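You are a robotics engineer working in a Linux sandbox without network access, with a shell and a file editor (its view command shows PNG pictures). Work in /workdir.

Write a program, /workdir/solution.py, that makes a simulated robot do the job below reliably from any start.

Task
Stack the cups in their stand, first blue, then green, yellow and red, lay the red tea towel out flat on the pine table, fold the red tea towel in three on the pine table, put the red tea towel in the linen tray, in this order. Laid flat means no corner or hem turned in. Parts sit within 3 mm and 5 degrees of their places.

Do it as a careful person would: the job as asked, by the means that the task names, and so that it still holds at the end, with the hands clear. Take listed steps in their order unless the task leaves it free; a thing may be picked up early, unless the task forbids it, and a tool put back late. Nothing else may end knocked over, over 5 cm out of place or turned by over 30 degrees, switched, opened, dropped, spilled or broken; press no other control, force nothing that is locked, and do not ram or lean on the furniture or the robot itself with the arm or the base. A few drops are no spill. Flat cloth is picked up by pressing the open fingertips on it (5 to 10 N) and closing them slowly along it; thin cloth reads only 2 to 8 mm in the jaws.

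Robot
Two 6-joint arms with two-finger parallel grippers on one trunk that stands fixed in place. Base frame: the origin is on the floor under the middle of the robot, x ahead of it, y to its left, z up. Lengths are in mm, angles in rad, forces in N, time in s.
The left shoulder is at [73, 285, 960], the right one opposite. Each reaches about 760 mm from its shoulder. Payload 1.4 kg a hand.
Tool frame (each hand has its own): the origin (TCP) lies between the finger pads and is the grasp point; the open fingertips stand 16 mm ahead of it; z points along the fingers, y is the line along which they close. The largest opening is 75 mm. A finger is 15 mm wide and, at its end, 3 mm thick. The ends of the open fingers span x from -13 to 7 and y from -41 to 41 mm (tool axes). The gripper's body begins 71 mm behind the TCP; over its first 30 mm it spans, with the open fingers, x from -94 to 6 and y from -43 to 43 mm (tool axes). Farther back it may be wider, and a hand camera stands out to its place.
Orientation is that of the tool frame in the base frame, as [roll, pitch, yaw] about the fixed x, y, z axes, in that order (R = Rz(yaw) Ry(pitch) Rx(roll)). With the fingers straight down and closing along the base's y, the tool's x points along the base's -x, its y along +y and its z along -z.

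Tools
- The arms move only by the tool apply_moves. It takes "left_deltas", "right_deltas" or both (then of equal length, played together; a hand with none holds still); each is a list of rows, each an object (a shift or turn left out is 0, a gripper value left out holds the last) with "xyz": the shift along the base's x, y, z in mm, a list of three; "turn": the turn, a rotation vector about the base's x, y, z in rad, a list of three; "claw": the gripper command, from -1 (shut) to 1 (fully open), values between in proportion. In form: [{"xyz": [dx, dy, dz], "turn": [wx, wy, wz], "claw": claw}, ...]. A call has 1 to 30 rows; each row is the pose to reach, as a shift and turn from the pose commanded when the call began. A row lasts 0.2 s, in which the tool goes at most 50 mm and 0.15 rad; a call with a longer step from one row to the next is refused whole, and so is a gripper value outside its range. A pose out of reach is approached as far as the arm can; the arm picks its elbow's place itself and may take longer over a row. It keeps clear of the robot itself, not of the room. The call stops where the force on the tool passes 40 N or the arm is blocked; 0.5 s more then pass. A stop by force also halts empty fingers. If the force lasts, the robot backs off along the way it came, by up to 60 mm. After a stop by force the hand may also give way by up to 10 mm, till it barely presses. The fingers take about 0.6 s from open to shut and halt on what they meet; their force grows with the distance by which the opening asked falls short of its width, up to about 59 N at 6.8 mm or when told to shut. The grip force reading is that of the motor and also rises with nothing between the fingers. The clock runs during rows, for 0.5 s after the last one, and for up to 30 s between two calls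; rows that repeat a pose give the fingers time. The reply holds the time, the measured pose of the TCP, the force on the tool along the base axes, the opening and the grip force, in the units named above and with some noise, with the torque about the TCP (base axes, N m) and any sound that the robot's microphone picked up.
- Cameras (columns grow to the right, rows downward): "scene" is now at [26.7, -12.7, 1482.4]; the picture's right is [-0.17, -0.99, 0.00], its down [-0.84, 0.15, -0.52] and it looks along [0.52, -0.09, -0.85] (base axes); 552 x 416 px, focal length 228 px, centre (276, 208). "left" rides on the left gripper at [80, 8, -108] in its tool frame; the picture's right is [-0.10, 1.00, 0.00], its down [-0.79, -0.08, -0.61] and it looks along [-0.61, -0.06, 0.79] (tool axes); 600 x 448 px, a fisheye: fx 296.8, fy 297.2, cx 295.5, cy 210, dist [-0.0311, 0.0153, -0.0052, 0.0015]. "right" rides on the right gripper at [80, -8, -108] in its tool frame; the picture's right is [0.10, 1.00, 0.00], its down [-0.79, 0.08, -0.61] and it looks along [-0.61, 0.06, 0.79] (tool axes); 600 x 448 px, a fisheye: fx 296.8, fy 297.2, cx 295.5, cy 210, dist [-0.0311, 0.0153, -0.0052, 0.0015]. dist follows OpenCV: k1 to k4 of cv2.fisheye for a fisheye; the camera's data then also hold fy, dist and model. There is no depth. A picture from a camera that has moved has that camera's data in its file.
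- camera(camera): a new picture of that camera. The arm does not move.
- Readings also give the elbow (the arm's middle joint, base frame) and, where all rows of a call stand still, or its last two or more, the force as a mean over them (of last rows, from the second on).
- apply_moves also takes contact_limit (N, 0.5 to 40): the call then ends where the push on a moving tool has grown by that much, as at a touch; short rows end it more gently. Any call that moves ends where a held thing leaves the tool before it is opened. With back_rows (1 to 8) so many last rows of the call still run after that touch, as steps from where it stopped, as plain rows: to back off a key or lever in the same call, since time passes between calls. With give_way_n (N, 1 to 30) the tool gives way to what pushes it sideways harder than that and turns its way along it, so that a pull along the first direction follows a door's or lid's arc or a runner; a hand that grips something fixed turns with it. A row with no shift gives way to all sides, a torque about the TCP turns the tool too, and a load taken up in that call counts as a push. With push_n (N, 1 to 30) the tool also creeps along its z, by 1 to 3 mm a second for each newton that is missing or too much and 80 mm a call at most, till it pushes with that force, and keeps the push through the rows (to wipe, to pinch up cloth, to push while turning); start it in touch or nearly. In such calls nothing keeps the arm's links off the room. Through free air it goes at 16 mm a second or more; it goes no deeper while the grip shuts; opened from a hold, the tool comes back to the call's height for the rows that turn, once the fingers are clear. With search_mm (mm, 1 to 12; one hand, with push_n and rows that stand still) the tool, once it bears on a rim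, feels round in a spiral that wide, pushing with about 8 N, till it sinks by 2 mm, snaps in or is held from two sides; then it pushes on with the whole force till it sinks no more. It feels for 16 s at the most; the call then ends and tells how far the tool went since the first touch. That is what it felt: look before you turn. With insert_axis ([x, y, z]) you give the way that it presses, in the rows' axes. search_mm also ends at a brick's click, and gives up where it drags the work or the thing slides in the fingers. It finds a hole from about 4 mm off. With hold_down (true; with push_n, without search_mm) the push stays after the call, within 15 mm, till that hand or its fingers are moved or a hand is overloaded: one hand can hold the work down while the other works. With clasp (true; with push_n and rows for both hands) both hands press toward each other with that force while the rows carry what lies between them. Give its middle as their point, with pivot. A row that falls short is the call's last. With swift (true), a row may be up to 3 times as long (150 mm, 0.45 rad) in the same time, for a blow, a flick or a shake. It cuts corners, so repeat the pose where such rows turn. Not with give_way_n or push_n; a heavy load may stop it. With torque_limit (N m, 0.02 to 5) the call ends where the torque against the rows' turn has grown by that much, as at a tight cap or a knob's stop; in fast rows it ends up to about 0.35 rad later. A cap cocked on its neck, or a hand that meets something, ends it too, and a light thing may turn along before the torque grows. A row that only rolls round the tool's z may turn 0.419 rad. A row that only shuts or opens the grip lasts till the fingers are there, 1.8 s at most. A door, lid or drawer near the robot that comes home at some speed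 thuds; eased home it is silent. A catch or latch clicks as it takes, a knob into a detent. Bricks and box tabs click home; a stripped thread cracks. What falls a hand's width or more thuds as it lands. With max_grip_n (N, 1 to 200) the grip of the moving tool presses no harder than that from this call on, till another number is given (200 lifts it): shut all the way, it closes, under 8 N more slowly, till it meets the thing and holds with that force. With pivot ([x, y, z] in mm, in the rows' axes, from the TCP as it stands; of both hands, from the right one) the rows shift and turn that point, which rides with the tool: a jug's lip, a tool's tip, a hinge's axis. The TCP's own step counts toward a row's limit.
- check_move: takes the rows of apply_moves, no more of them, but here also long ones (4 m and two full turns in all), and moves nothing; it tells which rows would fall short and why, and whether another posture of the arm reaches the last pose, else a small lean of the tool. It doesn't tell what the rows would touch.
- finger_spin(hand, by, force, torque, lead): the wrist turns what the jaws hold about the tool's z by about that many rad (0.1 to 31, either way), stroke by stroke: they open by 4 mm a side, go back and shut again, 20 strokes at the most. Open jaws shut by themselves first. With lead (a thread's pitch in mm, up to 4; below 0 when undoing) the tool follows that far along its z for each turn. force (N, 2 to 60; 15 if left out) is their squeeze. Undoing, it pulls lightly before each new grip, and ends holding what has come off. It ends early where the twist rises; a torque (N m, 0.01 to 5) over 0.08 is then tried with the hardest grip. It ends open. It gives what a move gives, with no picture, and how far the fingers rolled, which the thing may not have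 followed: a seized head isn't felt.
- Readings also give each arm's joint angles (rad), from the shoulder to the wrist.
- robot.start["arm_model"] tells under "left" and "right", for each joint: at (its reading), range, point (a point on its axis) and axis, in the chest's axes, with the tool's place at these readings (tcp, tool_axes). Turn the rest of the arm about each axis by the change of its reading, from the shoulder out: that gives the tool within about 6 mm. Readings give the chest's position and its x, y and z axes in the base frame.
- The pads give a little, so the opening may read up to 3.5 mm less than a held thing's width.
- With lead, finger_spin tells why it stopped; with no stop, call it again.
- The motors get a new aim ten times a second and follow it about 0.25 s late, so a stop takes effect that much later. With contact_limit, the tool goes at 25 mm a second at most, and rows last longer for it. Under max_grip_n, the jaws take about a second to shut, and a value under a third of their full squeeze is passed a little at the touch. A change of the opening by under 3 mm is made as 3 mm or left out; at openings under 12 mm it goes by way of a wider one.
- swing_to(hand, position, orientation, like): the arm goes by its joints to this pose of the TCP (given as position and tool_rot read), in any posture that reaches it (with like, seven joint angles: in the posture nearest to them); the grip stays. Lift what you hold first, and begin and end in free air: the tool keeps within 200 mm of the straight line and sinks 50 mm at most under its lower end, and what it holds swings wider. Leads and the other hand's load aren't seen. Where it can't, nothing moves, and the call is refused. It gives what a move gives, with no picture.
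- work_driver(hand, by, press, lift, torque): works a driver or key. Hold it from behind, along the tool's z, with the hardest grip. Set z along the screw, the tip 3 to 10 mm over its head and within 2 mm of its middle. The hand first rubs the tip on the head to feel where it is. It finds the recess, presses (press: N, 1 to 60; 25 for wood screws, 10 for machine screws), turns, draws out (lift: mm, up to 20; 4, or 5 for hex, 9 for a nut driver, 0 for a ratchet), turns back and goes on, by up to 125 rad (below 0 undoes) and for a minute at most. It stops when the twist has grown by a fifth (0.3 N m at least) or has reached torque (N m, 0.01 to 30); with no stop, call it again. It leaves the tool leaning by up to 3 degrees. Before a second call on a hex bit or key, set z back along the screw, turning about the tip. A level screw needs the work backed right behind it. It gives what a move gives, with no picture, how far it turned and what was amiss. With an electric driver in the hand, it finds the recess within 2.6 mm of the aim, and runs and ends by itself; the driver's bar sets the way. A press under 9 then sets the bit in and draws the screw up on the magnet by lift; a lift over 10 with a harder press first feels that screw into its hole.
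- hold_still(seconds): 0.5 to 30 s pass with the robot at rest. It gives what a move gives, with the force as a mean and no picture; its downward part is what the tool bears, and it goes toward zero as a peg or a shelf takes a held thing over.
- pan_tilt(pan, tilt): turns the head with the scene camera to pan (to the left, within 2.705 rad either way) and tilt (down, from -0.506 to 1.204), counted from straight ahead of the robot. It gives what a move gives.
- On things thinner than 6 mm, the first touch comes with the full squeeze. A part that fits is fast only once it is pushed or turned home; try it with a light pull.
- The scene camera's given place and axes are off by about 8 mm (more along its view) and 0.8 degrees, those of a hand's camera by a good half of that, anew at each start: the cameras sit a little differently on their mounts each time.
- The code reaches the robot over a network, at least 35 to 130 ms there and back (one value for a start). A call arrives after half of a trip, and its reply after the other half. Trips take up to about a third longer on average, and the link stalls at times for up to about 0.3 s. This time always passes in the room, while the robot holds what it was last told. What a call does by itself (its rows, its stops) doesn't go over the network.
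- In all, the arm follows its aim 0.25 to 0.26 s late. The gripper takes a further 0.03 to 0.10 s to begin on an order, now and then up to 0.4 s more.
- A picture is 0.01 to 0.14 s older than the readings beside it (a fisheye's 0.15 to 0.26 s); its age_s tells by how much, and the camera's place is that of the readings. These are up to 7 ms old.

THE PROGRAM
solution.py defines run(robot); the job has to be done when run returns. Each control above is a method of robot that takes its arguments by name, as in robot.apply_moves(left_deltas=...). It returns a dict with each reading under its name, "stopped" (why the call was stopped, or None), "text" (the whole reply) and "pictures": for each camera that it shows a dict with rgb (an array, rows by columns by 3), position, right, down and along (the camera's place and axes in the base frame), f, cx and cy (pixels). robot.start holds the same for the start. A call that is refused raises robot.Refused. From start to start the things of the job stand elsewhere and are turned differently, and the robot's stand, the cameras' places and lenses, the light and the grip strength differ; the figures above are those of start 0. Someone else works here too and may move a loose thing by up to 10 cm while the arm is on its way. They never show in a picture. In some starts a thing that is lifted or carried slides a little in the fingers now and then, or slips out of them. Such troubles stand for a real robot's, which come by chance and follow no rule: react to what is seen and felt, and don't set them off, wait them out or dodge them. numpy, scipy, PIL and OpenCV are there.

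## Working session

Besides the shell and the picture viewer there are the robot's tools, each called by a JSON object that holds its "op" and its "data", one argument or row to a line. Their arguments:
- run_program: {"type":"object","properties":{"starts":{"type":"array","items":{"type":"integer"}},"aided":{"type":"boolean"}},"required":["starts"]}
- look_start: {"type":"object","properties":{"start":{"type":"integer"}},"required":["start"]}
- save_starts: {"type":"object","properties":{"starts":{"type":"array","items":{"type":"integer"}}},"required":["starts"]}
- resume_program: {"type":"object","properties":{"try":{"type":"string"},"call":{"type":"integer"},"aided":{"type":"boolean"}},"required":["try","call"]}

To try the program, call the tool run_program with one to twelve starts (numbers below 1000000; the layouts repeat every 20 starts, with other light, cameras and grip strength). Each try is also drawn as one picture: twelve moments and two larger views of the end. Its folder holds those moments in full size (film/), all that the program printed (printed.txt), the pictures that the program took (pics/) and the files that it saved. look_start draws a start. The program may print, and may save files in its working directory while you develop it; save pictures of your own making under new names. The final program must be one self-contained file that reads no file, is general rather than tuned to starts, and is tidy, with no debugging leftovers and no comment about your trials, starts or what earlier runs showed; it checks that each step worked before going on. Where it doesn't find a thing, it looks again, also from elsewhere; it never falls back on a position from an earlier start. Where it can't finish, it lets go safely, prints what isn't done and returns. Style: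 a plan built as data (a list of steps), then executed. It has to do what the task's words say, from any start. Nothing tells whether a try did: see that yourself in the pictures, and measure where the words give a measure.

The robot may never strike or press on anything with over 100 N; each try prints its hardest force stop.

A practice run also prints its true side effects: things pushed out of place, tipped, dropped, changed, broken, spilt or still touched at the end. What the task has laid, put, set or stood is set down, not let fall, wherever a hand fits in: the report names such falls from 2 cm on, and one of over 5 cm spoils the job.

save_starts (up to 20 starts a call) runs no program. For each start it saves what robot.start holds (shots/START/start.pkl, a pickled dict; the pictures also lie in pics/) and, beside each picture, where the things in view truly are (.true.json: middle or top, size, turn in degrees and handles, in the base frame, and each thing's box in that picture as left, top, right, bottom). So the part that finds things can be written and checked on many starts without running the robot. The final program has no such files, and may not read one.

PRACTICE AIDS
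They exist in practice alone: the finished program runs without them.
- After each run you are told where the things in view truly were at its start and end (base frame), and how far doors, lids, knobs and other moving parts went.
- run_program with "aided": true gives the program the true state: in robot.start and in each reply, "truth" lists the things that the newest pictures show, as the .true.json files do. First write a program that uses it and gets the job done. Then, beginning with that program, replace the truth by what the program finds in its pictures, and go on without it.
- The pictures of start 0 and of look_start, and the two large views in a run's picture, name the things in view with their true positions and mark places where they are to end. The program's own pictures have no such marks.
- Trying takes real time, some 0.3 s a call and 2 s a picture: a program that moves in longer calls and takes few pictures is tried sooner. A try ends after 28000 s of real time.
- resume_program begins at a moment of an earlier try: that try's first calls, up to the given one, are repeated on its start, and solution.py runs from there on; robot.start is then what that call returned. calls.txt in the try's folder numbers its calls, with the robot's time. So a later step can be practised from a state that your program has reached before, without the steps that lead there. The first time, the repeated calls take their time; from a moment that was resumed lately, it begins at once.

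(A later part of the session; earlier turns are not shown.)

```bash
cd /workdir; cat src/f_motion.py src/g_worker.py
```

```text
# ---------------------------------------------------------------- motion

ROW_SHIFT, ROW_TURN, CALL_ROWS = 48.0, 0.145, 30


def reading(reply, hand):
    return (np.array(reply[hand + "_position"], float),
            Rotation.from_euler("xyz", reply[hand + "_tool_rot"]).as_matrix())


class Arm:
    """One arm's state. Joint angles are as read; poses are in the world."""

    def __init__(self, hand, reply, calibration):
        self.hand, self.calibration = hand, calibration
        self.aim = reading(reply, hand)
        self.lag = {1: JOINT_FRICTION.copy(), -1: -JOINT_FRICTION}
        self.claw = 1.0
        self.yaw = inverse(hand, *self.aim)[0]
        self.read(reply)
        self.goal = self.q

    def drag(self, motor, play):
        """The arm follows the shoulder's upright joint only once the play in it is used up."""
        self.yaw = np.clip(self.yaw, motor - play, motor + play)

    def read(self, reply):
        self.reading = reading(reply, self.hand)
        self.q = inverse(self.hand, *self.reading)
        self.drag(self.q[0], SHOULDER_PLAY)
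        self.q[0] = self.yaw
        self.opening = float(reply[self.hand + "_opening"])
        self.force = np.array(reply[self.hand + "_contact_force"], float)

    def pose_at(self, q):
        return self.calibration.pose(self.hand, q)

    @property
    def pose(self):
        return self.pose_at(self.q)

    def solve(self, pose):
        return self.calibration.readings(self.hand, pose)

    def reaches(self, pose, margin=0.03):
        return joint_margin(self.solve(pose)) > margin

    def line(self, poses, step):
        """Joint angles along straight lines through the poses, from where the arm was last sent."""
        track, last = [], self.pose_at(self.goal)
        for pose in poses:
            count = max(length(pose[0] - last[0]) / step, length(turn_of(pose[1] @ last[1].T)) * 250 / step)
            track += [self.solve(between(last, pose, t)) for t in np.linspace(0, 1, int(count) + 2)[1:]]
            last = pose
        return track

    def aims(self, track):
        """Joint aims that make the joints follow the track in spite of their friction."""
        aims, at, way = [], self.q.copy(), np.zeros(6)
        lead = inverse(self.hand, *self.aim) - self.q
        for q in track:
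            moves = np.abs(q - at) > 0.0006
            way = np.where(moves, np.sign(q - at), way)
            at = np.where(moves, q, at)
            lead = np.where(way > 0, self.lag[1], np.where(way < 0, self.lag[-1], lead))
            aims.append(np.clip(at + lead, JOINT_LOW - [0, 0, 0.1, 0, 0, 0] + 0.004, JOINT_HIGH - 0.004))
        return aims, way

    def learn(self, way):
        """Updates each joint's lag from where it came to rest."""
        lag = inverse(self.hand, *self.aim) - self.q
        for sign in (1, -1):
            change = np.where(way == sign, np.clip(lag - self.lag[sign], -0.015, 0.015), 0)
            self.lag[sign] = np.clip(self.lag[sign] + change, -0.06, 0.06)
            self.lag[-sign] = self.lag[-sign] + 0.5 * change
        middle = (self.lag[1] + self.lag[-1]) / 2
        half = np.clip((self.lag[1] - self.lag[-1]) / 2, 0.4 * JOINT_FRICTION, 2.2 * JOINT_FRICTION)
        self.lag = {1: middle + half, -1: middle - half}


class Rig:
    """The robot: moves in world poses and takes calibrated pictures."""

    def __init__(self, robot):
        self.robot = robot
        self.calibration = Calibration()
        self.arms = {hand: Arm(hand, robot.start, self.calibration) for hand in HANDS}
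        self.stopped = None

    def read(self, reply):
        for arm in self.arms.values():
            arm.read(reply)
        self.stopped = reply["stopped"]

    def look(self, name):
        picture = self.robot.camera(camera=name)["pictures"][name]
        return self.calibration.finish(View(name, picture, self.arms.get(name)))

    def send(self, aims, claws=None, **options):
        """Plays lists of joint aims, one list for each hand that moves. False if it was cut short."""
        count = max(map(len, aims.values()))
        poses = {h: [self.arms[h].aim] + [forward(h, a[min(i, len(a) - 1)]) for i in range(count)]
                 for h, a in aims.items()}
        rows = []
        for i in range(count):
            parts = max(max(length(p[i + 1][0] - p[i][0]) / ROW_SHIFT,
                            length(turn_of(p[i + 1][1] @ p[i][1].T)) / ROW_TURN) for p in poses.values())
            for share in np.linspace(0, 1, int(parts) + 2)[1:]:
                rows.append({h: (between(p[i], p[i + 1], share),
                                 claws[h][min(i, len(claws[h]) - 1)] if claws and h in claws else None)
                             for h, p in poses.items()})
        for first in range(0, len(rows), CALL_ROWS):
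            if not self.call(rows[first:first + CALL_ROWS], options):
                return False
        return True

    def call(self, rows, options):
        deltas = {}
        for hand in rows[0]:
            for row in rows:
                self.arms[hand].drag(inverse(hand, *row[hand][0])[0], JOINT_FRICTION[0])
            position, axes = self.arms[hand].aim
            deltas[hand + "_deltas"] = [
                {"xyz": (pose[0] - position).tolist(), "turn": turn_of(pose[1] @ axes.T).tolist(),
                 **({} if claw is None else {"claw": float(claw)})} for pose, claw in (row[hand] for row in rows)]
        self.read(self.robot.apply_moves(**deltas, **options))
        short = False
        for hand, (pose, claw) in rows[-1].items():
            arm = self.arms[hand]
            arm.aim, arm.claw = pose, arm.claw if claw is None else claw
            short = short or np.abs(inverse(hand, *pose) - arm.q).max() > 0.2
        if self.stopped or short:
            for hand in rows[0]:
                self.resume(self.arms[hand])
        return not (self.stopped or short)

    def resume(self, arm):
        """After a stop the robot's own aim is unknown: a swing to where the arm is sets it anew."""
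        position, axes = arm.reading
        arm.aim, arm.goal = (position, axes), arm.q
        stopped = self.stopped
        try:
            self.read(self.robot.swing_to(hand=arm.hand, position=position.tolist(),
                                          orientation=Rotation.from_matrix(axes).as_euler("xyz").tolist()))
        except self.robot.Refused:
            pass
        self.stopped = stopped

    def follow(self, tracks, claws=None, free=True):
        """Moves along joint tracks; free tells that nothing but friction holds the hands back."""
        planned = {hand: self.arms[hand].aims(track + track[-1:]) for hand, track in tracks.items()}
        for hand, track in tracks.items():
            self.arms[hand].goal = track[-1]
        done = self.send({hand: aims for hand, (aims, _) in planned.items()}, claws)
        if done and free:
            for hand, (_, way) in planned.items():
                self.arms[hand].learn(way)
        return done

    def move(self, hand, *poses, step=28.0, claw=None, free=True):
        """Straight lines through the poses, step mm a row."""
        return self.follow({hand: self.arms[hand].line(poses, step)}, None if claw is None else {hand: [claw]}, free)

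    def settle(self, hand, tolerance=1.2, tries=3):
        """Corrects what friction left between the arm and its goal."""
        arm = self.arms[hand]
        for _ in range(tries):
            (position, axes), (goal, goal_axes) = arm.pose, arm.pose_at(arm.goal)
            if length(position - goal) < tolerance and length(turn_of(axes @ goal_axes.T)) < 0.008 * tolerance:
                return
            self.follow({hand: [arm.goal]})


# ---------------------------------------------------------------- looking round and getting about

SURVEY = (((300, -330, 1000), 0, 15), ((340, -290, 875), 0, 25), ((330, -300, 1120), 0, 40), ((470, -300, 990), 0, 48),
          ((390, -260, 975), 55, 20), ((370, -380, 975), -50, 15), ((300, -170, 975), 20, 0), ((255, -290, 975), 0, 0))
OUTLOOKS = ((0, 0, 0), (10, 60, 35), (-30, -50, 60))
PARK = ((250, -450, 980), -35, 12)
LIMB = 42.0 * np.array([[0, 0, -1], [0.8, 0, -0.6], [-0.8, 0, -0.6], [0, 0.8, -0.6], [0, -0.8, -0.6]])


def sided(hand, position, yaw, lean):
    """A pose given for the right hand, in degrees, or its mirror image for the left."""
    side = 1 if hand == "right" else -1
    return np.array(position, float) * [1, side, 1], tool(side * deg(yaw), deg(lean))


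def shifted(pose, shift):
    return pose[0] + shift, pose[1]


def within_limits(q):
    return np.clip(q, JOINT_LOW + 0.04, JOINT_HIGH - 0.04)


def joint_line(hand, start, end):
    way = length(forward(hand, end)[0] - forward(hand, start)[0])
    return list(np.linspace(start, end, int(max(np.abs(end - start).max() / 0.11, way / 36)) + 2)[1:])


class Worker:
    """Keeps track of the room and takes the hands through it."""

    def __init__(self, robot):
        self.rig = Rig(robot)
        self.arms = self.rig.arms
        self.room = None

    def tour(self, poses, outlook):
        """Pictures of both hands' cameras from poses that lie above everything on the table,
        moved by the outlook, and last one of the scene camera with the hands parked."""
        views = []
        for pose in [(np.add(position, outlook), yaw, lean) for position, yaw, lean in poses] + [PARK]:
            goals = {hand: within_limits(arm.solve(sided(hand, *pose))) for hand, arm in self.arms.items()}
            self.rig.follow({hand: joint_line(hand, self.arms[hand].goal, q) for hand, q in goals.items()})
            views += [self.rig.look(hand) for hand in HANDS]
        return views + [self.rig.look("scene")]

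    def calibrate(self):
        """Finds the table, corrects arms and cameras against it, and takes stock of what is on it."""
        self.rig.read(self.rig.robot.pan_tilt(pan=0.0, tilt=1.02))
        for outlook in OUTLOOKS:
            views = self.tour(SURVEY, outlook)
            table = best_rectangle(views[-1], views[-1].features(), np.array([510.0, 0.0]), (420, 720), TABLE_HALF,
                                   TABLE_Z, deg(np.arange(-8, 8.1, 1)))
            agree = self.rig.calibration.solve(views, table)
            trace("AGREE", *agree.values())
            if min(agree.values()) > 0.2:
                break
        else:
            raise Failure("the cameras do not agree on the table")
        self.room = Room(table)
        if self.take_stock(views):
            self.search(OUTLOOKS[::-1])

    def take_stock(self, views):
        """Finds all things in the views of a tour; returns the names of those that are not seen."""
        room, table = self.room, self.room.table
        room.board = find_board(views[-1], table) or room.board
        tray = first(find_tray(view, table, 0.7 if view.fisheye else 0.4) for view in views[::-1])
        room.tray = tray or room.tray
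        cups = {colour: find_cup(colour, views, table) for colour in CUP_CHROMA if colour not in room.stacked}
        hidden = [cup.world(CUP_BODY) for cup in cups.values() if cup]
        stand = first(find_stand(views, table, hidden, list(CUP_CHROMA)[:len(room.stacked) + more]) for more in (0, 1))
        if stand:
            room.move_stand(stand)
            for colour in list(cups)[:1]:
                if shows_cup(views, colour, room.seat(0, seat_height(len(room.stacked))).position):
                    room.stacked[colour] = min(range(4), key=lambda gap: room.seat(gap, 0).axes[0, 0])
                    del cups[colour]
        room.cups = {colour: cup for colour, cup in cups.items() if cup}
        room.find_heap(views)
        for colour, cup in room.cups.items(): trace("found", colour, cup, cup.sure)
        trace("STOCK", room.stand, list(room.stacked))
        things = {"tray": tray, "stand": stand, **{colour + " cup": cup for colour, cup in cups.items()}}
        return [name for name, thing in things.items() if thing is None]

    def search(self, outlooks=OUTLOOKS):
        """Finds all things anew, looking from other places too where one of them is not seen."""
        for outlook in outlooks:
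            self.park()
            missing = self.take_stock(self.tour(SURVEY[3:], outlook))
            if not missing:
                return
        raise Failure("not to be seen: " + ", ".join(missing))

    def stand_moves(self, view):
        """None if the scene camera shows the stand in its place, else the spots where it may be now."""
        room = self.room
        spots = stand_spots([view], room.table, list(room.stacked))
        trace("standspots", np.array([spot - room.stand.position for spot in spots]))
        away = unit(level(room.stand.position - view.position))
        shifts = [level(spot - room.stand.position) for spot in spots]
        return None if any(length(shift - 0.45 * (shift @ away) * away) < 17 for shift in shifts) else spots

    def all_in_place(self):
        """Whether the scene camera shows the loose cups, the heap and the stand where they are thought to be."""
        room, view = self.room, self.rig.look("scene")
        room.board = find_board(view, room.table) or room.board
        heap = room.grid[room.heap > 0] + room.heap[room.heap > 0][:, None] / 2 * UP
        return (all([shows_cup([view], colour, cup.position, 0.42) for colour, cup in room.cups.items()])
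                and view.look(cloth_mask(view), heap).sum() > 0.7 * len(heap) and self.stand_moves(view) is None)

    def follow_stock(self, view):
        """Follows, with the scene camera, the tray, the board and the pile of cups."""
        room = self.room
        room.tray = find_tray(view, room.table, 0.85) or room.tray
        room.board = find_board(view, room.table) or room.board
        spots = self.stand_moves(view)
        if room.stacked and spots:
            room.move_stand(replace(room.stand, position=spots[0]))

    def body_points(self, hand, q, points):
        """World points of the hand, of what it holds (points, in tool axes) and of the forearm."""
        elbow, wrist, centre = chain(hand, q)[0][2:5] + self.rig.calibration.shift[hand]
        arm = np.vstack([np.linspace(centre, wrist, 4), np.linspace(wrist, elbow, 10)])
        return np.vstack([carried(self.arms[hand].pose_at(q), points), (arm[:, None] + LIMB).reshape(-1, 3)])

    def fits(self, hand, pose, heights, points, gap=4.0, margin=0.07):
        """Whether the hand reaches a pose and has room there."""
        q = self.arms[hand].solve(pose)
        return joint_margin(q) > margin and self.room.clearance(heights, self.body_points(hand, q, points)) > gap

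    def route(self, hand, pose, without=(), load=None, wary=True):
        """Joint track that rises, crosses as low as is clear, and comes down on the pose."""
        arm = self.arms[hand]
        heights, points = self.room.heights(without, 16.0, wary), hand_points(75.0)
        points = points if load is None else np.vstack([points, load])
        ends = arm.pose_at(arm.goal), pose
        for top in np.arange(min(end[0][2] for end in ends), 1150, 12.0):
            lifts = [[within_limits(arm.solve((at_height(position, z), axes)))
                      for z in np.linspace(position[2], max(position[2], top), int(max(top - position[2], 0) / 24) + 2)]
                     for position, axes in ends]
            across = [lifts[0][-1]] + joint_line(hand, lifts[0][-1], lifts[1][-1])
            fine = np.linspace(across[0], across[-1], 3 * len(across))
            if all(self.room.clearance(heights, self.body_points(hand, q, points)) > 12 for q in fine):
                return lifts[0][1:] + across + lifts[1][::-1]
        raise Failure("no free way for the %s hand" % hand)

    def travel(self, hand, pose, claw=None, **options):
        if not self.rig.follow({hand: self.route(hand, pose, **options)}, None if claw is None else {hand: [claw]}):
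            raise Slip("the %s hand was stopped on its way" % hand)

    def park(self, hands=HANDS):
        """Takes the open hands out of the scene camera's view of the table."""
        for _ in range(3):
            away = [hand for hand in hands if length(self.arms[hand].pose[0] - sided(hand, *PARK)[0]) > 30]
            if away:
                self.rig.follow({hand: self.route(hand, sided(hand, *PARK)) for hand in away}, {hand: [1.0] for hand in away})

    def grip(self, hand, claw):
        """Works the fingers with the arm at rest; returns the opening."""
        self.rig.call([{hand: (self.arms[hand].aim, claw)}] * 3, {})
        return self.arms[hand].opening
```

```bash
cd /workdir; cat src/h_cups.py; diff src_bak_031/k_towel.py src/k_towel.py
```

```text
# ---------------------------------------------------------------- stacking the cups

HANDLE_GRIP = np.array([45.0, 0.0, 29.0]), tool(np.pi, deg(55))
HANDLE_OPENING, RELEASE_OPENING, HANDLE_BACK, BODY_GRIP_HEIGHT = 36.0, 22.0, 26.0, 33.0
HANDLE_WIDTHS, BODY_WIDTHS = (2.5, 10.0), (47.0, 59.0)
HOVER = STAND_HEIGHT + 12


def claw_for(opening):
    return min(opening / 37.5 - 1, 1.0)


def pose_on(body, grip):
    """World pose of a grip that is given in a body's axes."""
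    return body.world(grip[0]), body.axes @ grip[1]


def grip_of(body, pose):
    return body.local(pose[0]), body.axes.T @ pose[1]


def body_in(pose, grip):
    """Where a body is that a hand at this pose holds by this grip."""
    axes = pose[1] @ grip[1].T
    return Body(pose[0] - axes @ grip[0], axes)


def load_of(grip):
    return (CUP_HULL - grip[0]) @ grip[1]


def upright(cup):
    return replace(cup, position=cup.world(CUP_HEIGHT / 2 * UP) - CUP_HEIGHT / 2 * UP, axes=rot_z(cup.yaw))


class Stacker:
    """Puts cups into the stand. The wires leave room only for a cup held by its handle, so a cup
    whose handle is out of reach, or that stands in the hand's way, is first set down elsewhere."""

    def __init__(self, worker, shift_towel, hand="right"):
        self.worker, self.rig, self.shift_towel = worker, worker.rig, shift_towel
        self.hand, self.arm = hand, worker.arms[hand]
        self.held = None

    @property
    def room(self):
        return self.worker.room

    @property
    def next_seat(self):
        return seat_height(len(self.room.stacked))

    def way_in_free(self, gap, heights):
        poses = [pose_on(self.room.seat(gap, height), HANDLE_GRIP) for height in (self.next_seat - 4, HOVER + 10)]
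        poses += [shifted(pose, HANDLE_BACK * self.room.seat(gap, 0).axes[:, 0]) for pose in poses]
        return all(self.worker.fits(self.hand, pose, heights, hand_points(HANDLE_OPENING), 2.0) for pose in poses)

    def in_the_way(self, gap, colour):
        """The things that keep the hand from lowering this cup through a gap; None if it is out of reach."""
        loose, fixed = set(self.room.cups) - {colour} | {"towel"}, {"stand", colour}
        if not self.way_in_free(gap, self.room.heights(loose | fixed)):
            return None
        return [name for name in sorted(loose) if not self.way_in_free(gap, self.room.heights(loose - {name} | fixed, 12.0))]

    def choose_gap(self, colour):
        def cost(gap):
            blocking = self.in_the_way(gap, colour)
            if blocking is None:
                return np.inf
            handle = self.room.seat(gap, 0).axes[:, 0]
            turn = abs(wrap(bearing(-handle) - bearing(self.room.stand.position - SHOULDER[self.hand])))
            unlike = any(other != gap for other in self.room.stacked.values())
            return 2 * turn + 0.5 * len(blocking) + 2 * ("towel" in blocking) + 3 * unlike

        gap = min(range(4), key=cost)
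        if cost(gap) == np.inf:
            raise Failure("the stand is out of reach")
        return gap

    def handle_free(self, cup, heights):
        """Whether the hand can come at the cup's handle and lift it."""
        pose = pose_on(cup, HANDLE_GRIP)
        poses = pose, shifted(pose, HANDLE_BACK * cup.axes[:, 0]), shifted(pose, 130 * UP)
        return cup.tilt < deg(6) and all(
            self.worker.fits(self.hand, pose, heights, hand_points(HANDLE_OPENING), 5.0, 0.12) for pose in poses)

    def body_grips(self, cup, heights):
        """Grips from above that keep the fingers off the handle and have room, the best first."""
        grips = []
        for turn, lean in product(deg([-40, -25, -10, 10, 25, 40, 130, 145, 160, 180, 200, 215, 230]), deg([0, 12, 24, 36, 45])):
            grip = BODY_GRIP_HEIGHT * UP, tool(turn, lean)
            pose = pose_on(cup, grip)
            if self.arm.reaches(shifted(pose, 55 * UP), 0.05) and self.worker.fits(self.hand, pose, heights, hand_points(75.0)):
                grips.append((lean + 0.2 * np.abs(self.arm.solve(pose)[4:]).sum(), grip))
        return [grip for _, grip in sorted(grips, key=lambda entry: entry[0])]

    def places(self, colour, gap, wary=False):
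        """Ways to stand a cup flat, clear of the hand's way to the stand and with its handle free;
        the nearest first."""
        room, seat, cup = self.room, self.room.seat(gap, 0), self.room.cups[colour]
        spots = room.table.grid(20.0, 45.0).reshape(-1, 3)
        around = room.heights({colour}, 52.0, wary)[room.cells(spots)]
        if room.board:
            spots[room.board.outside(spots) < -32, 2] = BOARD_TOP
        along, aside = seat.local(spots)[:, :2].T
        free = (around <= spots[:, 2]) & (length(spots - seat.position) > 130)
        free &= (along < 0) | (along > 290) | (np.abs(aside) > 95)
        spots = spots[free & (length(level(spots - SHOULDER[self.hand])) < 580)]
        spots, heights = spots[np.argsort(length(spots - cup.position))], room.heights({colour}, 12.0, wary)
        for turns in ((0, 25, -25), (50, -50, 75, -75)):
            for spot, turn in product(spots, deg(turns)):
                place = replace(cup, position=spot, axes=rot_z(bearing(SHOULDER[self.hand] - spot) + turn))
                if self.handle_free(place, heights):
                    yield place

    def plan_move(self, colour, gap):
        """A grip on the cup's body and a place to stand it, or None."""
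        cup, heights = self.room.cups[colour], self.room.heights({colour}, 12.0)
        grips = self.body_grips(cup, heights) or self.body_grips(cup, self.room.heights({colour}, 4.0))
        for place in self.places(colour, gap) if grips else ():
            for grip in grips:
                pose = pose_on(place, grip)
                if self.arm.reaches(shifted(pose, 45 * UP), 0.07) and self.worker.fits(self.hand, pose, heights, hand_points(75.0)):
                    return grip, place
        return None

    def see_cup(self, colour, doubt, from_above=False):
        """Measures a cup anew with the hand's camera; from above, its handle too."""
        view, old = self.rig.look(self.hand), self.room.cups[colour]
        fit = fit_cup(old, colour, view, doubt, 0.1) if doubt else fit_side(old, colour, view)
        cup = Cup(fit.position, fit.axes, fit.match, old.votes)
        cup = cup.voted(handle_scores(fit, view)) if from_above else cup
        trace("see", colour, view, old, cup, cup.sure)
        if cup.match < 0.55:
            raise Slip("the %s cup is not where it was" % colour)
        self.room.cups[colour] = cup if cup.tilt > deg(5) else upright(cup)
        return self.room.cups[colour]

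    def look_over(self, colour):
        """Looks down on a cup from several sides, till it is clear where its handle points."""
        cup, heights = self.room.cups[colour], self.room.heights((), 16.0)
        for turn in bearing(cup.position - SHOULDER[self.hand]) + deg([0, 55, -55]):
            poses = ((cup.position + 110 * UP, tool(turn, lean)) for lean in deg([0, 12, 24, 36]))
            pose = not cup.sure and first(pose for pose in poses if self.worker.fits(self.hand, pose, heights, hand_points(75.0)))
            if pose:
                self.worker.travel(self.hand, pose, 1.0)
                cup = self.see_cup(colour, 18.0, True)

    def shut(self, colour, grip, widths):
        """Shuts the fingers on a cup and makes sure that they hold it."""
        opening = self.worker.grip(self.hand, -1.0)
        trace("shut", opening, grip[0])
        if not widths[0] < opening < widths[1]:
            raise Slip("the fingers missed the %s cup" % colour)
        self.held = colour, grip, widths

    def let_go(self):
        """Opens the hand and takes it up; a leaning hand first backs off."""
        self.held = None
        self.worker.grip(self.hand, max(self.arm.claw, claw_for(self.arm.opening + 30)))
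        pose = self.arm.pose
        if pose[1][2, 2] > -np.cos(deg(48)):
            pose = shifted(pose, -HANDLE_BACK * unit(level(pose[1][:, 2])))
        self.rig.move(self.hand, pose, shifted(pose, 55 * UP), step=14.0)

    def set_down(self, place, hover):
        """Carries the held cup low to a place, and stands it there."""
        colour, grip, _ = self.held
        pose = pose_on(place, grip)
        self.worker.travel(self.hand, shifted(pose, hover * UP), without={colour}, load=load_of(grip), wary=hover > 30)
        self.room.cups[colour] = place
        self.rig.move(self.hand, shifted(pose, -3 * UP), step=7.0, free=False)
        trace("down", self.arm.opening, self.arm.pose[0] - pose[0])
        self.let_go()

    def clear(self):
        """Stands a cup that is still held on a free spot, and takes the hand away."""
        if self.held and self.held[2][0] < self.arm.opening < self.held[2][1]:
            colour, _, widths = self.held
            gap = min(range(4), key=lambda gap: self.room.seat(gap, 0).axes[0, 0])
            place = widths == HANDLE_WIDTHS and first(self.places(colour, gap, wary=True))
            try:
                self.set_down(place or upright(self.room.cups[colour]), 45.0)
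            except Slip:
                self.let_go()
        elif self.arm.claw < 0:
            self.let_go()
        self.worker.park()

    def move_cup(self, colour, grip, place):
        planned = self.room.cups[colour]
        self.worker.travel(self.hand, shifted(pose_on(planned, grip), 55 * UP), 1.0)
        cup = self.see_cup(colour, 12.0, True)
        if abs(wrap(cup.yaw - planned.yaw)) > deg(12):
            return
        pose = pose_on(cup, grip)
        if not self.rig.move(self.hand, shifted(pose, 40 * UP), pose, step=14.0):
            raise Slip("the hand was stopped over the %s cup" % colour)
        self.rig.settle(self.hand, 2.5, 1)
        self.shut(colour, grip_of(cup, self.arm.pose), BODY_WIDTHS)
        self.set_down(replace(place, votes=cup.votes), 22.0)
        self.see_cup(colour, 10.0, True)

    def take_handle(self, colour):
        """Pinches the cup's handle and lifts it."""
        def before(cup):
            return shifted(pose_on(upright(cup), HANDLE_GRIP), HANDLE_BACK * heading(cup.yaw))

        self.worker.travel(self.hand, shifted(before(self.room.cups[colour]), 115 * UP), 1.0)
        pose = before(self.see_cup(colour, 12.0))
        self.rig.move(self.hand, shifted(pose, 80 * UP), pose, step=20.0, claw=claw_for(HANDLE_OPENING))
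        cup = upright(self.see_cup(colour, 0.0))
        self.rig.move(self.hand, pose_on(cup, HANDLE_GRIP), step=8.0)
        self.rig.settle(self.hand, 2.0, 2)
        self.shut(colour, (cup.local(self.arm.pose[0]) * [1, 0, 1], HANDLE_GRIP[1]), HANDLE_WIDTHS)
        self.rig.move(self.hand, shifted(self.arm.pose, 30 * UP), step=10.0)

    def see_held(self, view):
        """The held cup as the picture shows it, for it may have slid or tipped in the fingers."""
        colour, (point, axes), _ = self.held
        fits = []
        for pitch in deg([0, 9, -9, 20, -20]):
            guess = body_in(view.tool, (point, rot([0, pitch, 0]) @ axes))
            fits.append(fit_body(guess, np.r_[2.5, 1.5, 2.0, 0.03, 0.05, 1e-4], [view], cup_marks(colour), (6.0, 3.0, 1.5), point))
            if fits[-1].match > 0.85:
                break
        cup = max(fits, key=lambda fit: fit.match)
        tipped = length(turn_of(grip_of(cup, view.tool)[1] @ axes.T))
        trace("held", cup.match, grip_of(cup, view.tool)[0], np.degrees(turn_of(grip_of(cup, view.tool)[1] @ axes.T)), len(fits))
        if cup.match < 0.5 or tipped > deg(8):
            raise Slip("the %s cup has slipped in the fingers" % colour)
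        return cup

    def see_stand(self, view, held, gap, doubt):
        """Measures the stand by its wires; returns how far off it was. With cups in it the picture
        tells little about its distance."""
        pile, seat = list(self.room.pile().items()), self.room.seat(gap, 0)
        hidden = [held.world(CUP_BODY)] + [cup.world(CUP_MOUTH) for _, cup in pile[-1:]]
        shifts = box(np.arange(-doubt, doubt + 0.1, 1.5), np.arange(-doubt, doubt + 0.1, 0.5), [0])
        stand = fit_wires(seat, [view], hidden, shifts, deg([0.0] if pile else np.arange(-5, 5.1, 1.25)))
        off = seat.local(stand.position)
        trace("both", "", view, held, held, self.room.stand, stand, off)
        gone = any(shows_cup([view], colour, cup.position) is False for colour, cup in pile[-1:])
        if gone or stand.match < 0.17 or abs(off[1]) > 7:
            raise Slip("the stand is not where it was")
        change = [np.clip(off[0] / 2, -2, 2), off[1], 0] if pile else off
        self.room.stand = Body(seat.world(change), stand.axes @ rot_z(-gap * np.pi / 2))
        return length(off)

    def insert(self, gap):
        """Lowers the held cup between the wires till it bears on its seat, lets go, and looks whether it sits there."""
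        def over(height, back=0.0):
            seat = self.room.seat(gap, height)
            return shifted(pose_on(seat, grip), back * seat.axes[:, 0])

        def miss(height):
            return self.room.seat(gap, height).local(body_in(self.arm.pose, grip).position)

        (colour, grip, _), lowest = self.held, self.next_seat
        self.worker.travel(self.hand, over(HOVER + 10), without={colour}, load=load_of(grip))
        for doubt in (9.0, 6.0, 3.0):
            view = self.rig.look(self.hand)
            held = self.see_held(view)
            off = self.see_stand(view, held, gap, doubt)
            grip = grip_of(held, view.tool)
            aside = self.room.seat(gap, 0).local(held.position)[:2]
            self.rig.move(self.hand, over(HOVER), step=8.0)
            if off < 3.5 and length(aside) < 3.5:
                break
        for height in sorted({max(HOVER - 40, lowest + 13), lowest + 13}, reverse=True):
            moved = self.rig.move(self.hand, over(height), step=9.0)
            if moved and height == lowest + 13:
                self.rig.settle(self.hand, 1.5, 2)
            trace("lower", height, miss(height), self.arm.force)
            if not moved or length(miss(height)) > 7.5 or self.arm.opening < HANDLE_WIDTHS[0]:
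                self.rig.move(self.hand, over(HOVER + 10), step=9.0, free=False)
                raise Slip("the %s cup does not go into the stand" % colour)
        for height in (lowest + 4, lowest - 1):
            moved = self.rig.move(self.hand, over(height), step=4.0, free=False)
            trace("lower", height, miss(height), self.arm.force)
            if not moved or miss(height)[2] > 2.5:
                break
        self.held = None
        self.worker.grip(self.hand, claw_for(RELEASE_OPENING))
        self.rig.move(self.hand, over(height, HANDLE_BACK), over(lowest + 60, HANDLE_BACK + 20), step=12.0)
        view, seat = self.rig.look(self.hand), self.room.seat(gap, lowest)
        cup = fit_side(seat, colour, view)
        trace("see", colour, view, seat, cup, seat.local(cup.position))
        self.rig.move(self.hand, over(HOVER + 10, HANDLE_BACK + 20), step=20.0, claw=1.0)
        if cup.match < 0.35 or abs(cup.position[2] - seat.position[2]) > 8:
            raise Slip("the %s cup is not seen on its seat" % colour)
        self.room.stacked[colour] = gap
        del self.room.cups[colour]

    def advance(self, colour):
        """Does the next thing that brings this cup into the stand."""
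        gap = self.choose_gap(colour)
        blocking = self.in_the_way(gap, colour)
        name = "towel" if "towel" in blocking else (blocking + [colour])[0]
        trace("ADVANCE", colour, gap, blocking)
        if name != "towel":
            self.look_over(name)
        if name == colour and self.handle_free(self.room.cups[colour], self.room.heights({colour})):
            self.take_handle(colour)
            self.insert(gap)
            return
        move = name != "towel" and self.plan_move(name, gap)
        if move:
            self.move_cup(name, *move)
        else:
            self.worker.park()
            self.shift_towel()

    def stack(self, colour):
        for _ in range(14):
            self.worker.park()
            if colour not in self.room.stacked and not self.worker.all_in_place():
                self.worker.search()
            try:
                if colour not in self.room.stacked:
                    self.advance(colour)
            except Slip as slip:
                trace("SLIP", slip)
                self.clear()
                self.worker.search()
            if colour in self.room.stacked:
                return
        raise Failure("the %s cup could not be stacked" % colour)
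8a9,11
> HEM_INSET, HEM_SPANS = 10.0, (185.0, 280.0)
> FIRST_TRAIL = (25, 90, 370), (330, -45, 70)
> TRAILS = {"left": ((75, -105, 480), (380, 120, 190)), "right": ((75, 65, 480), (380, -70, 190))}
116,119c119,124
<     def end_corners(self, outline, facing, inset=10.0):
<         """The corners of the side that faces a heading, for both hands; None if it is no short hem."""
<         first = outline.extreme(heading(facing - deg(45)))
<         tips = sorted((first, outline.extreme(heading(facing + deg(45)), first, TOWEL_WIDTH + 40)), key=lambda tip: -tip[1])
---
>     def end_corners(self, outline, facing, held=None):
>         """The corners of the side that faces a heading, for both hands, or None if it is no short hem.
>         held is the right hand's corner, if that is in its fingers already."""
>         one = outline.extreme(heading(facing - deg(45))) if held is None else at_height(held, CLOTH_Z)
>         other = outline.extreme(heading(facing + deg(45)), one, TOWEL_WIDTH + 40)
>         tips = sorted((one, one if other is None else other), key=lambda tip: -tip[1])
124c129
<         if length(tips[0] - tips[1]) < 190 or max(map(outline.angle, tips)) > deg(140):
---
>         if length(tips[0] - tips[1]) < (240 if held is None else 185) or max(map(outline.angle, tips)) > deg(140):
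126c131
<         return {hand: Corner(tip, unit(SIDE[hand] * across - body), inset * body - 24 * SIDE[hand] * across, yaw,
---
>         return {hand: Corner(tip, unit(SIDE[hand] * across - body), HEM_INSET * body - 24 * SIDE[hand] * across, yaw,
137,140c142,145
<         if holders:
<             if max(hands.spots[hand].point[2] for hand in holders) > TOUCH_Z + 60:
<                 for point in (330, 0, 300), (130, 0, 35):
<                     stage = abreast(self.place(*point), 200.0 * (len(holders) - 1))
---
>         if holders and max(hands.spots[hand].point[2] for hand in holders) > TOUCH_Z + 60:
>             for point in (170, 0, 400), (170, 0, 200), (230, 0, 35):
>                 stage = abreast(self.place(*point), 200.0 * (len(holders) - 1))
>                 with suppress(Slip):
141a147
>         if holders:
145a152
>         """Pinches the towel where it lies thickest, if possible well away from the tray's rim."""
147,148c154,156
<         spots = (hands.on_floor(Spot(point, -SIDE[hand] * deg(30))) for point in outline.inmost())
<         spot = next((spot for spot in spots if hands.can_pinch(hand, {hand: spot})), None)
---
>         points = sorted(outline.inmost(), key=lambda point: abs(self.room.tray.outside(point)) < 60)
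>         spots = (hands.on_floor(Spot(point, -SIDE[hand] * deg(30))) for point in points)
>         spot = first(spot for spot in spots if hands.can_pinch(hand, {hand: spot}))
174,178c182,186
<     def trail(self, holder, hang, last):
<         """Drags the hanging towel over the table so that its lowest corner is left lying free."""
<         side = SIDE[holder]
<         start, end = self.place(75, -20 - side * 85, hang), self.place(380, 25 + side * 95, last)
<         self.hands.carry({holder: Spot(self.place(170, 0, hang + 40))}, {holder: Spot(start + 30 * UP)}, step=26.0)
---
>     def trail(self, holder, path=None):
>         """Trails the hanging towel over the table so that its lowest corner is left lying free;
>         returns the way in which that tail points."""
>         start, end = (self.place(*point) for point in path or TRAILS[holder])
>         self.hands.carry({holder: Spot(at_height(self.place(170, 0, 0), start[2] + 40))}, {holder: Spot(start + 30 * UP)}, step=26.0)
189,191c197,210
<     def lay_crown(self, outline):
<         """Finds two opposite corners, each as the lowest when the towel hangs, and lays the towel
<         down from them. It then lies doubled along its diagonal with a short hem free on the right."""
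---
>     def release(self, hand):
>         self.hands.let_go([hand])
>         self.hands.park([hand])
> 
>     def hand_over(self, giver):
>         """Lets the towel hang from the other hand alone."""
>         side = SIDE[giver]
>         self.hands.carry({giver: Spot(self.place(160, side * 130, 360)), OTHER[giver]: Spot(self.place(160, -side * 50, 500))},
>                          step=26.0)
>         self.release(giver)
> 
>     def lay_crown(self):
>         """Lays the towel down from two opposite corners; the right hand keeps its hold. The towel then lies
>         doubled along its diagonal with a short hem free. False if the hands do not hold such corners."""
193,213c212,218
<         self.take_anywhere("left", outline)
<         way = self.trail("left", 370, 70)
<         hands.let_go(["left"])
<         hands.park(["left"])
<         holder = "right"
<         self.take_tail(holder, way)
<         for _ in range(3):
<             self.take_tail(OTHER[holder], self.trail(holder, 480, 190))
<             hands.carry(abreast(self.place(220, 60, 400), 380, 0.0, deg(20)))
<             span = hands.stretch(505)
<             trace("DIAGONAL", span, truth_text())
<             self.rig.look("scene")
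<             if span > 400:
<                 break
<             side = SIDE[holder]
<             hands.carry({holder: Spot(self.place(160, side * 150, 340)), OTHER[holder]: Spot(self.place(160, -side * 50, 500))})
<             hands.let_go([holder])
<             hands.park([holder])
<             holder = OTHER[holder]
<         else:
<             raise Slip("no two opposite corners were found")
---
>         hands.carry(abreast(self.place(220, 60, 400), 380, 0.0, deg(20)))
>         span = hands.stretch(505)
>         trace("DIAGONAL", span, truth_text())
>         self.rig.look("scene")
>         if span < 400:
>             self.hand_over("left")
>             return False
217c222,223
<         stages[-1]["left"].point[2] = TRAY_TOP + 25
---
>         x, y, _ = stages[-1]["left"].point
>         stages[-1]["left"].point[:] = max(x, self.near + 45), y - max(self.near + 45 - x, 0) / 4, TRAY_TOP + 25
219c225,248
<         hands.let_go(HANDS)
---
>         self.release("left")
>         return True
> 
>     def find_hem(self, outline):
>         """Hangs the towel by the two corners of a short hem; returns their span. The lowest point of a
>         hanging towel is a corner, and the lowest when it hangs by that one is the opposite corner."""
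>         self.take_anywhere("left", outline)
>         way = self.trail("left", FIRST_TRAIL)
>         self.release("left")
>         self.take_tail("left", way)
>         for _ in range(5):
>             self.take_tail("right", self.trail("left"))
>             corners = self.lay_crown() and self.end_corners(self.survey(whole=False), CROWN_YAW - deg(56),
>                                                             self.hands.fingertips("right"))
>             if corners:
>                 self.doubted = True
>                 self.take({"left": corners["left"]})
>                 span = self.hang(590.0)
>                 if HEM_SPANS[0] < span < HEM_SPANS[1]:
>                     return span
>             else:
>                 self.take_tail("left", self.trail("right"))
>             self.hand_over("right")
>         raise Slip("no hem was found")
223c252
<         span = self.hands.span()
---
>         span = min(self.hands.span(), 240.0)
226c255,258
<         return self.hands.stretch(320) + 2
---
>         span = self.hands.stretch(320) + 2
>         trace("HANG", span)
>         self.rig.look("scene")
>         return span
228,232c260,263
<     def lay_toward(self, corners):
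<         """Hangs the towel by the corners and drags it toward the robot, so that its far end lies smooth."""
<         self.take(corners)
<         span, last = self.hang(590.0), max(NEAREST_X, self.near + 20)
<         self.hands.carry(*self.in_lane(span, (650, 470), (last, 190), (last + 50, 14)))
---
>     def lay_toward(self, span):
>         """Drags the hanging towel toward the robot, so that its far end lies smooth, and drops the rest on it."""
>         last = max(NEAREST_X, self.near + 30)
>         self.hands.carry(*self.in_lane(span, (650, 470), (last, 190), (last + 90, 14)))
237,238c268,269
<         wanted, reach = self.near + TOWEL_LENGTH + 12, self.farthest(TOWEL_WIDTH - 2 * PINCH_OPENING)
<         inset = np.clip(wanted - reach, 10, 45)
---
>         wanted = self.near + TOWEL_LENGTH + 12
>         inset = np.clip(wanted - self.farthest(TOWEL_WIDTH - 2 * PINCH_OPENING), HEM_INSET, 45)
240c271
<             corner.inset = corner.inset - (inset - 10) * heading(corner.yaw)
---
>             corner.inset = corner.inset - (inset - HEM_INSET) * heading(corner.yaw)
242,243c273,275
<         span, far = self.hang(self.near + 90), min(wanted - inset, reach)
<         trace("away", wanted, reach, inset, span)
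---
>         span = self.hang(self.near + 90)
>         far = min(wanted - inset, self.farthest(span))
>         trace("away", wanted, far, inset, span)
246c278,279
<         self.hands.smooth_out({hand: heading(SIDE[hand] * np.pi / 2) for hand in HANDS}, 62.0, SMOOTH_FORCE)
---
>         self.hands.smooth_out({hand: heading(SIDE[hand] * np.pi / 2) for hand in HANDS},
>                               min((TOWEL_WIDTH - span) / 2 + 12, 75.0), SMOOTH_FORCE)
257,258c290,291
<     def lies_flat(self, outline):
<         return outline.size > 0.92 and outline.shortfall(TOWEL_HALF) < 20
---
>     def lies_flat(self, outline, slack=0.0):
>         return outline.size > 0.925 - slack / 400 and outline.shortfall(TOWEL_HALF) < 26 + slack
260,261c293,294
<     def lies_folded(self, outline):
<         return 0.29 < outline.size < 0.4 and outline.shortfall(PACKET_HALF) < 22
---
>     def lies_folded(self, outline, slack=0.0):
>         return 0.28 < outline.size < 0.39 + slack / 400 and outline.shortfall(PACKET_HALF) < 17 + slack
270,271c303,304
<         facing, lays = None, 0
<         for _ in range(20):
---
>         far_end_smooth, setbacks = False, 0
>         for tries in range(24):
273c306
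<             if self.lies_flat(outline):
---
>             if self.lies_flat(outline, 5.0 if tries > 5 else 0.0):
275c308,310
<             corners = facing is not None and lays < 6 and outline.size > 0.3 and self.end_corners(outline, facing)
---
>             far = setbacks < 3 and far_end_smooth and outline.size > 0.35 and self.end_corners(outline, 0.0)
>             near = setbacks < 2 and outline.size > 0.8 and self.end_corners(outline, np.pi)
>             trace("DO", "away" if far else "toward" if near else "hem")
277,281c312,317
<                 if corners:
<                     lays += 1
<                     trace("DO", "away" if facing == 0 else "toward")
<                     self.lay_away(corners) if facing == 0 else self.lay_toward(corners)
<                     facing = np.pi if facing == 0 else 0
---
>                 if far:
>                     self.lay_away(far)
>                 elif near:
>                     self.take(near)
>                     self.lay_toward(self.hang(590.0))
>                     setbacks += 1
283,284c319,321
<                     facing, lays = CROWN_YAW - deg(56), 0
<                     self.lay_crown(outline)
---
>                     self.lay_toward(self.find_hem(outline))
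>                     setbacks = 0
>                 far_end_smooth = not far
287a325
>                 far_end_smooth, setbacks = far_end_smooth and not self.hands.holders, setbacks + 1
295c333
<         if not self.lies_flat(outline):
---
>         if not self.lies_flat(outline, 8.0):
315,321c353,360
<         for hand in HANDS:
<             self.sharpen(hand, ends[hand], 45.0)
<         trace("far", truth_text())
<         hem = ends["left"].tip - ends["right"].tip
<         middle, yaw = (ends["left"].tip + ends["right"].tip) / 2, bearing(hem) - np.pi / 2
<         hands.carry(*[abreast(at_height(middle - back * heading(yaw), TOUCH_Z + height), span, yaw, turn=np.pi / 2)
<                       for back, height in ((150, 100), (80, 50), (CREASE_BACK + 10, 18), (CREASE_BACK, 8))], step=14.0)
---
>         for path in ([(140, 108)], [(75, 48)], [(CREASE_BACK + 10, 18), (CREASE_BACK, 8)]):
>             for hand in HANDS:
>                 self.sharpen(hand, ends[hand], 45.0)
>             trace("far", truth_text())
>             middle = (ends["left"].tip + ends["right"].tip) / 2
>             yaw = bearing(ends["left"].tip - ends["right"].tip) - np.pi / 2
>             hands.carry(*[abreast(at_height(middle - back * heading(yaw), TOUCH_Z + height), span, yaw, turn=np.pi / 2)
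>                           for back, height in path], step=14.0)
343c382
<             point = tray.world([x, 6.0], TOUCH_Z + height)
---
>             point = tray.world([x, 14.0], TOUCH_Z + height)
357c396
<             if not self.lies_folded(outline):
---
>             if not self.lies_folded(outline, 4.0):
```

```bash
cd /workdir; cat dev/crowns.py dev/crowns2.py dev/harness.py dev/e14.py dev/e12.py dev/build.sh; python3 dev/crowns.py 031
```

```text
# crowns.py RUN [skip] : hanging diagonal and the crown as laid
import sys,re; sys.path.insert(0,'/workdir/dev')
from load import *
ims=[];lab=[]; skip=int(sys.argv[2]) if len(sys.argv)>2 else 0
for d in sorted(glob.glob('/workdir/runs/%s_*'%sys.argv[1])):
    run=d.split('/')[-1]; L=open(d+'/trace.txt').read().splitlines(); items=[]
    for i,l in enumerate(L):
        p=l.split()
        if len(p)>3 and p[2]=='DIAGONAL' and float(p[3])>400:
            nxt=[x for x in L[i+1:i+30] if ' SURVEY ' in x]
            if nxt: items.append((int(p[0])+1,int(nxt[0].split()[0]),float(p[3])))
    if not items: continue
    log,V,cal,table=cal_views(run,{n for it in items for n in it[:2]})
    for a,b,span in items:
        if a not in V or b not in V: continue
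        v=V[a]; c=v.project(np.array([table.centre[0]-23,table.centre[1]+130,1050.])); x,y=int(c[0]),int(c[1])
        im=cv2.copyMakeBorder(v.rgb[...,::-1],200,200,200,200,0)[y+200-90:y+200+70,x+200-130:x+200+130]; ims.append(cv2.resize(im,(390,240),interpolation=cv2.INTER_CUBIC)); lab.append('%s %d D%.0f'%(run[-3:],a,span))
        v=V[b]; ys=np.arange(480,-300,-2.); xs=np.arange(table.centre[0]+210,table.centre[0]-270,-2.)
        g=np.dstack([*np.meshgrid(xs,ys,indexing='ij'),np.full((len(xs),len(ys)),742.)]); px=v.project(g).astype(np.float32)
        im=cv2.remap(v.rgb[...,::-1],px[...,0],px[...,1],cv2.INTER_CUBIC).copy(); t=[t for t in v.truth or [] if 'towel' in t['name']]
        for k,c in enumerate(t[0]['own_corners'] if t else []):
            p=(int((ys[0]-c[1])/2),int((xs[0]-c[0])/2)); cv2.circle(im,p,3,(255,255,0),1); cv2.putText(im,str(k),(p[0]+3,p[1]-3),0,0.4,(255,255,0),1)
        ims.append(im); lab.append('%d'%b)
mont(ims[2*skip:2*skip+28],4,'/workdir/view/m.png',1,lab[2*skip:2*skip+28])
# crowns2.py RUN lo hi skip: crowns whose hem measure lies between lo and hi
import sys,re; sys.path.insert(0,'/workdir/dev')
from load import *
ims=[];lab=[]; lo,hi,skip=map(int,sys.argv[2:5]); rows=0
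for d in sorted(glob.glob('/workdir/runs/%s_*'%sys.argv[1])):
    run=d.split('/')[-1]; T=open(d+'/trace.txt').read().splitlines(); items=[]
    E=[(l.split(),l) for l in T if len(l.split())>3 and l.split()[2] in('DIAGONAL','SURVEY','end')]
    for i in range(len(E)-2):
        if [p[0][2] for p in E[i:i+3]]==['DIAGONAL','SURVEY','end']:
            l=E[i+2][1]; e=float(l.split(']')[2].split()[0]); tips=[np.array(x.split(),float) for x in re.findall(r'\[([^\]]*)\]',l)[:2]]
            if lo<e<hi:
                rows+=1
                if skip<rows<=skip+30: items.append((int(E[i+1][0][0]),float(E[i][0][3]),e,tips))
    if not items: continue
    log,V,cal,table=cal_views(run,{it[0] for it in items})
    for b,span,e,tips in items:
        v=V[b]; ys=np.arange(450,-330,-2.5); xs=np.arange(table.centre[0]+230,table.centre[0]-270,-2.5)
        g=np.dstack([*np.meshgrid(xs,ys,indexing='ij'),np.full((len(xs),len(ys)),742.)]); px=v.project(g).astype(np.float32)
        im=cv2.remap(v.rgb[...,::-1],px[...,0],px[...,1],cv2.INTER_CUBIC).copy(); t=[t for t in v.truth or [] if 'towel' in t['name']]
        P=lambda c:(int((ys[0]-c[1])/2.5),int((xs[0]-c[0])/2.5))
        for k,c in enumerate(t[0]['own_corners'] if t else []): cv2.circle(im,P(c),3,(255,255,0),1)
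        cv2.line(im,P(tips[0]),P(tips[1]),(0,255,0),1)
        ims.append(im); lab.append('%s %d D%.0f e%.0f'%(run[-3:],b,span,e))
print(rows); mont(ims,5,'/workdir/view/m.png',1,lab)

import pickle as _pk, os as _os, copy as _copy, sys as _sys, traceback as _tb
np.set_printoptions(precision=2,suppress=True,linewidth=200)
SPY=[None]
def _plain(x):
    if isinstance(x,(Body,Slab)): return (type(x).__name__,{k:_plain(v) for k,v in x.__dict__.items()})
    if isinstance(x,dict): return {k:_plain(v) for k,v in x.items()}
    return _copy.deepcopy(x)
def _unplain(x):
    if isinstance(x,tuple) and len(x)==2 and isinstance(x[0],str) and x[0] in('Body','Slab','Cup'): return globals()[x[0]](**x[1])
    if isinstance(x,dict): return {k:_unplain(v) for k,v in x.items()}
    return x
class Spy:
    """dev only: records every call, and the worker's state after it"""
    def __init__(s,robot):
        s._r=robot; s.start=robot.start; s.Refused=robot.Refused; s.log=open('log.pk2','wb'); _pk.dump((0,'start',{},robot.start),s.log); s.limit=1e9; s.n=0; s.truth=robot.start.get('truth'); s.w=None; s.states={}; s.extra={}
        SPY[0]=s; s.file=open('trace.txt','w'); s.clock=0
    def snap(s):
        w=s.w
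        if w is None or w.room is None: return
        s.states[s.n]=dict(cal=_plain(w.rig.calibration.__dict__),arms={h:_plain({k:v for k,v in a.__dict__.items() if k!='calibration'}) for h,a in w.arms.items()},
            room=_plain({k:v for k,v in w.room.__dict__.items() if k not in('grid','heap')}),heap=tuple(i.astype(np.int16) for i in np.nonzero(w.room.heap))+(w.room.heap[w.room.heap>0].astype(np.uint8),),extra=_plain(s.extra))
    def __getattr__(s,name):
        f=getattr(s._r,name)
        def call(**kw):
            s.snap(); s.n+=1
            
            if s.clock>s.limit: raise KeyboardInterrupt
            r=f(**kw); _pk.dump((s.n,name,kw,r),s.log); s.clock=r.get('clock',s.clock)
            if r.get('truth') and r.get('pictures'): s.truth=r['truth']
            if r.get('stopped'): trace('[stopped]',r['stopped'][:150])
            return r
        return call
    def save(s):
        s.snap(); s.log.close(); _pk.dump(s.states,open('states.pkl','wb')); s.file.close()
        if s.w and s.w.room: _pk.dump((s.w.rig.calibration.__dict__,s.w.room.table.__dict__),open('cal2.pkl','wb'))
def begin(robot,run=None,call=None):
    spy=Spy(robot)
    if run: spy.start=_pk.load(open('/workdir/runs/013_start12/log.pkl','rb'))[0][2] if 'left_position' not in robot.start else robot.start
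    w=spy.w=Worker(spy)
    if run:
        st=_pk.load(open('/workdir/runs/%s/states.pkl'%run,'rb'))[call]; spy.n=call; spy.extra=_unplain(st['extra'])
        w.rig.calibration.__dict__.update(st['cal'])
        for h in HANDS: w.arms[h].__dict__.update(st['arms'][h])
        room=_unplain(st['room']); w.room=Room(room['table']); w.room.__dict__.update(room); w.room.heap[st['heap'][:2]]=st['heap'][2]
    return spy,w
def guarded(spy,f):
    try: f()
    except Failure as e: print('FAIL',e); trace('FAIL',e)
    except KeyboardInterrupt: print('TIME LIMIT'); trace('FAIL','time limit')
    except Exception: print(_tb.format_exc()[-1500:])
    finally:
        import resource; trace('END','MB',resource.getrusage(resource.RUSAGE_SELF).ru_maxrss//1024,'cpu',resource.getrusage(resource.RUSAGE_SELF).ru_utime); spy.save()
def T(name): return [t for t in SPY[0].truth or [] if name in t['name']]
def err(rig,h):
    a=rig.arms[h]; p,R=a.pose; g,G=a.pose_at(a.goal)
    return 'pos %s err %s rot %s F %s open %.1f'%(p.round(1),(p-g).round(1),np.degrees(turn_of(R@G.T)).round(1),a.force,a.opening)
def _dots(im,px,col,s=1,o=(0,0),r=1):
    for u in (np.asarray(px).reshape(-1,2)-o+.5)*s-.5:
        if np.all(np.abs(u)<5000): cv2.circle(im,tuple(np.round(u*8).astype(int)),int(r*8),col,-1,cv2.LINE_AA,3)
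def _b(b): return '%s y%.0f t%.1f m%.2f'%(b.position.round(1),np.degrees(b.yaw),np.degrees(b.tilt),b.match)
def trace(tag,*a):
    n=SPY[0].n if SPY[0] else 0
    views=[x for x in a if isinstance(x,View)]
    print(n,'%.0fs'%SPY[0].clock,tag,*[_b(x) if isinstance(x,Body) else (str(x.round(1)).replace('\n','') if isinstance(x,np.ndarray) else round(x,2) if isinstance(x,float) else x) for x in a if not isinstance(x,View)],file=SPY[0].file,flush=True)
    if views and tag in('see','both'):
        v=views[0]; im=cv2.resize(v.rgb[...,::-1],None,fx=2,fy=2,interpolation=cv2.INTER_CUBIC); B=[x for x in a if isinstance(x,Body)]
        _dots(im,outline(v,B[1].world(CUP_BODY),40)[1],(255,255,255),2); _dots(im,v.project(B[1].world(HANDLE_LINE)),(255,0,255),2); _dots(im,v.project(B[1].world(CUP_MOUTH[::3])),(255,255,0),2)
        if tag=='both': _dots(im,v.project(B[3].world(wire_points(np.arange(151,0,-10.)))),(255,0,255),2); _dots(im,v.project(B[3].world(STAND_DISC[:48:2])),(255,0,0),2)
        cv2.imwrite('t%03d_%s.jpg'%(n,tag),im[:600,200:1000])
START=int((_os.getcwd().split('start')[-1]).split('_')[0]) if 'start' in _os.getcwd() else int(_os.environ.get('V',0))
FAKE='fake' in _sys.argv[0]
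def truth_text():
    t=T('towel') if SPY[0] else None
    if not t: return ''
    t=t[0]; c=np.array(t['own_corners'],float)
    return 'TRUE %.2f top %d %s sides %s'%(t['lies_open'],t['top_z'],str(c.round().astype(int).tolist()).replace(' ',''),length(c-np.roll(c,-1,0)).round().astype(int))
def run(robot):
    spy,w=begin(robot); spy.limit=1150
    def f():
        plan=make_plan(w); undone=execute(plan); print('undone',undone)
        if len(undone)>3 and w.room and w.room.stand and w.room.tray: print('undone',execute(plan[5:]))
    guarded(spy,f)
def run(robot):
    spy,w=begin(robot,'013_start12',27) if FAKE else begin(robot)
    def f():
        plan=make_plan(w); print(execute(plan[5:] if FAKE else plan[:1]+plan[5:]))
    guarded(spy,f)
#!/bin/bash
# build.sh experiment.py... : sources + harness + experiment
cd /workdir; cat src/[a-y]*.py dev/harness.py "$@" > solution.py; python3 -m py_compile solution.py && wc -l solution.py
```

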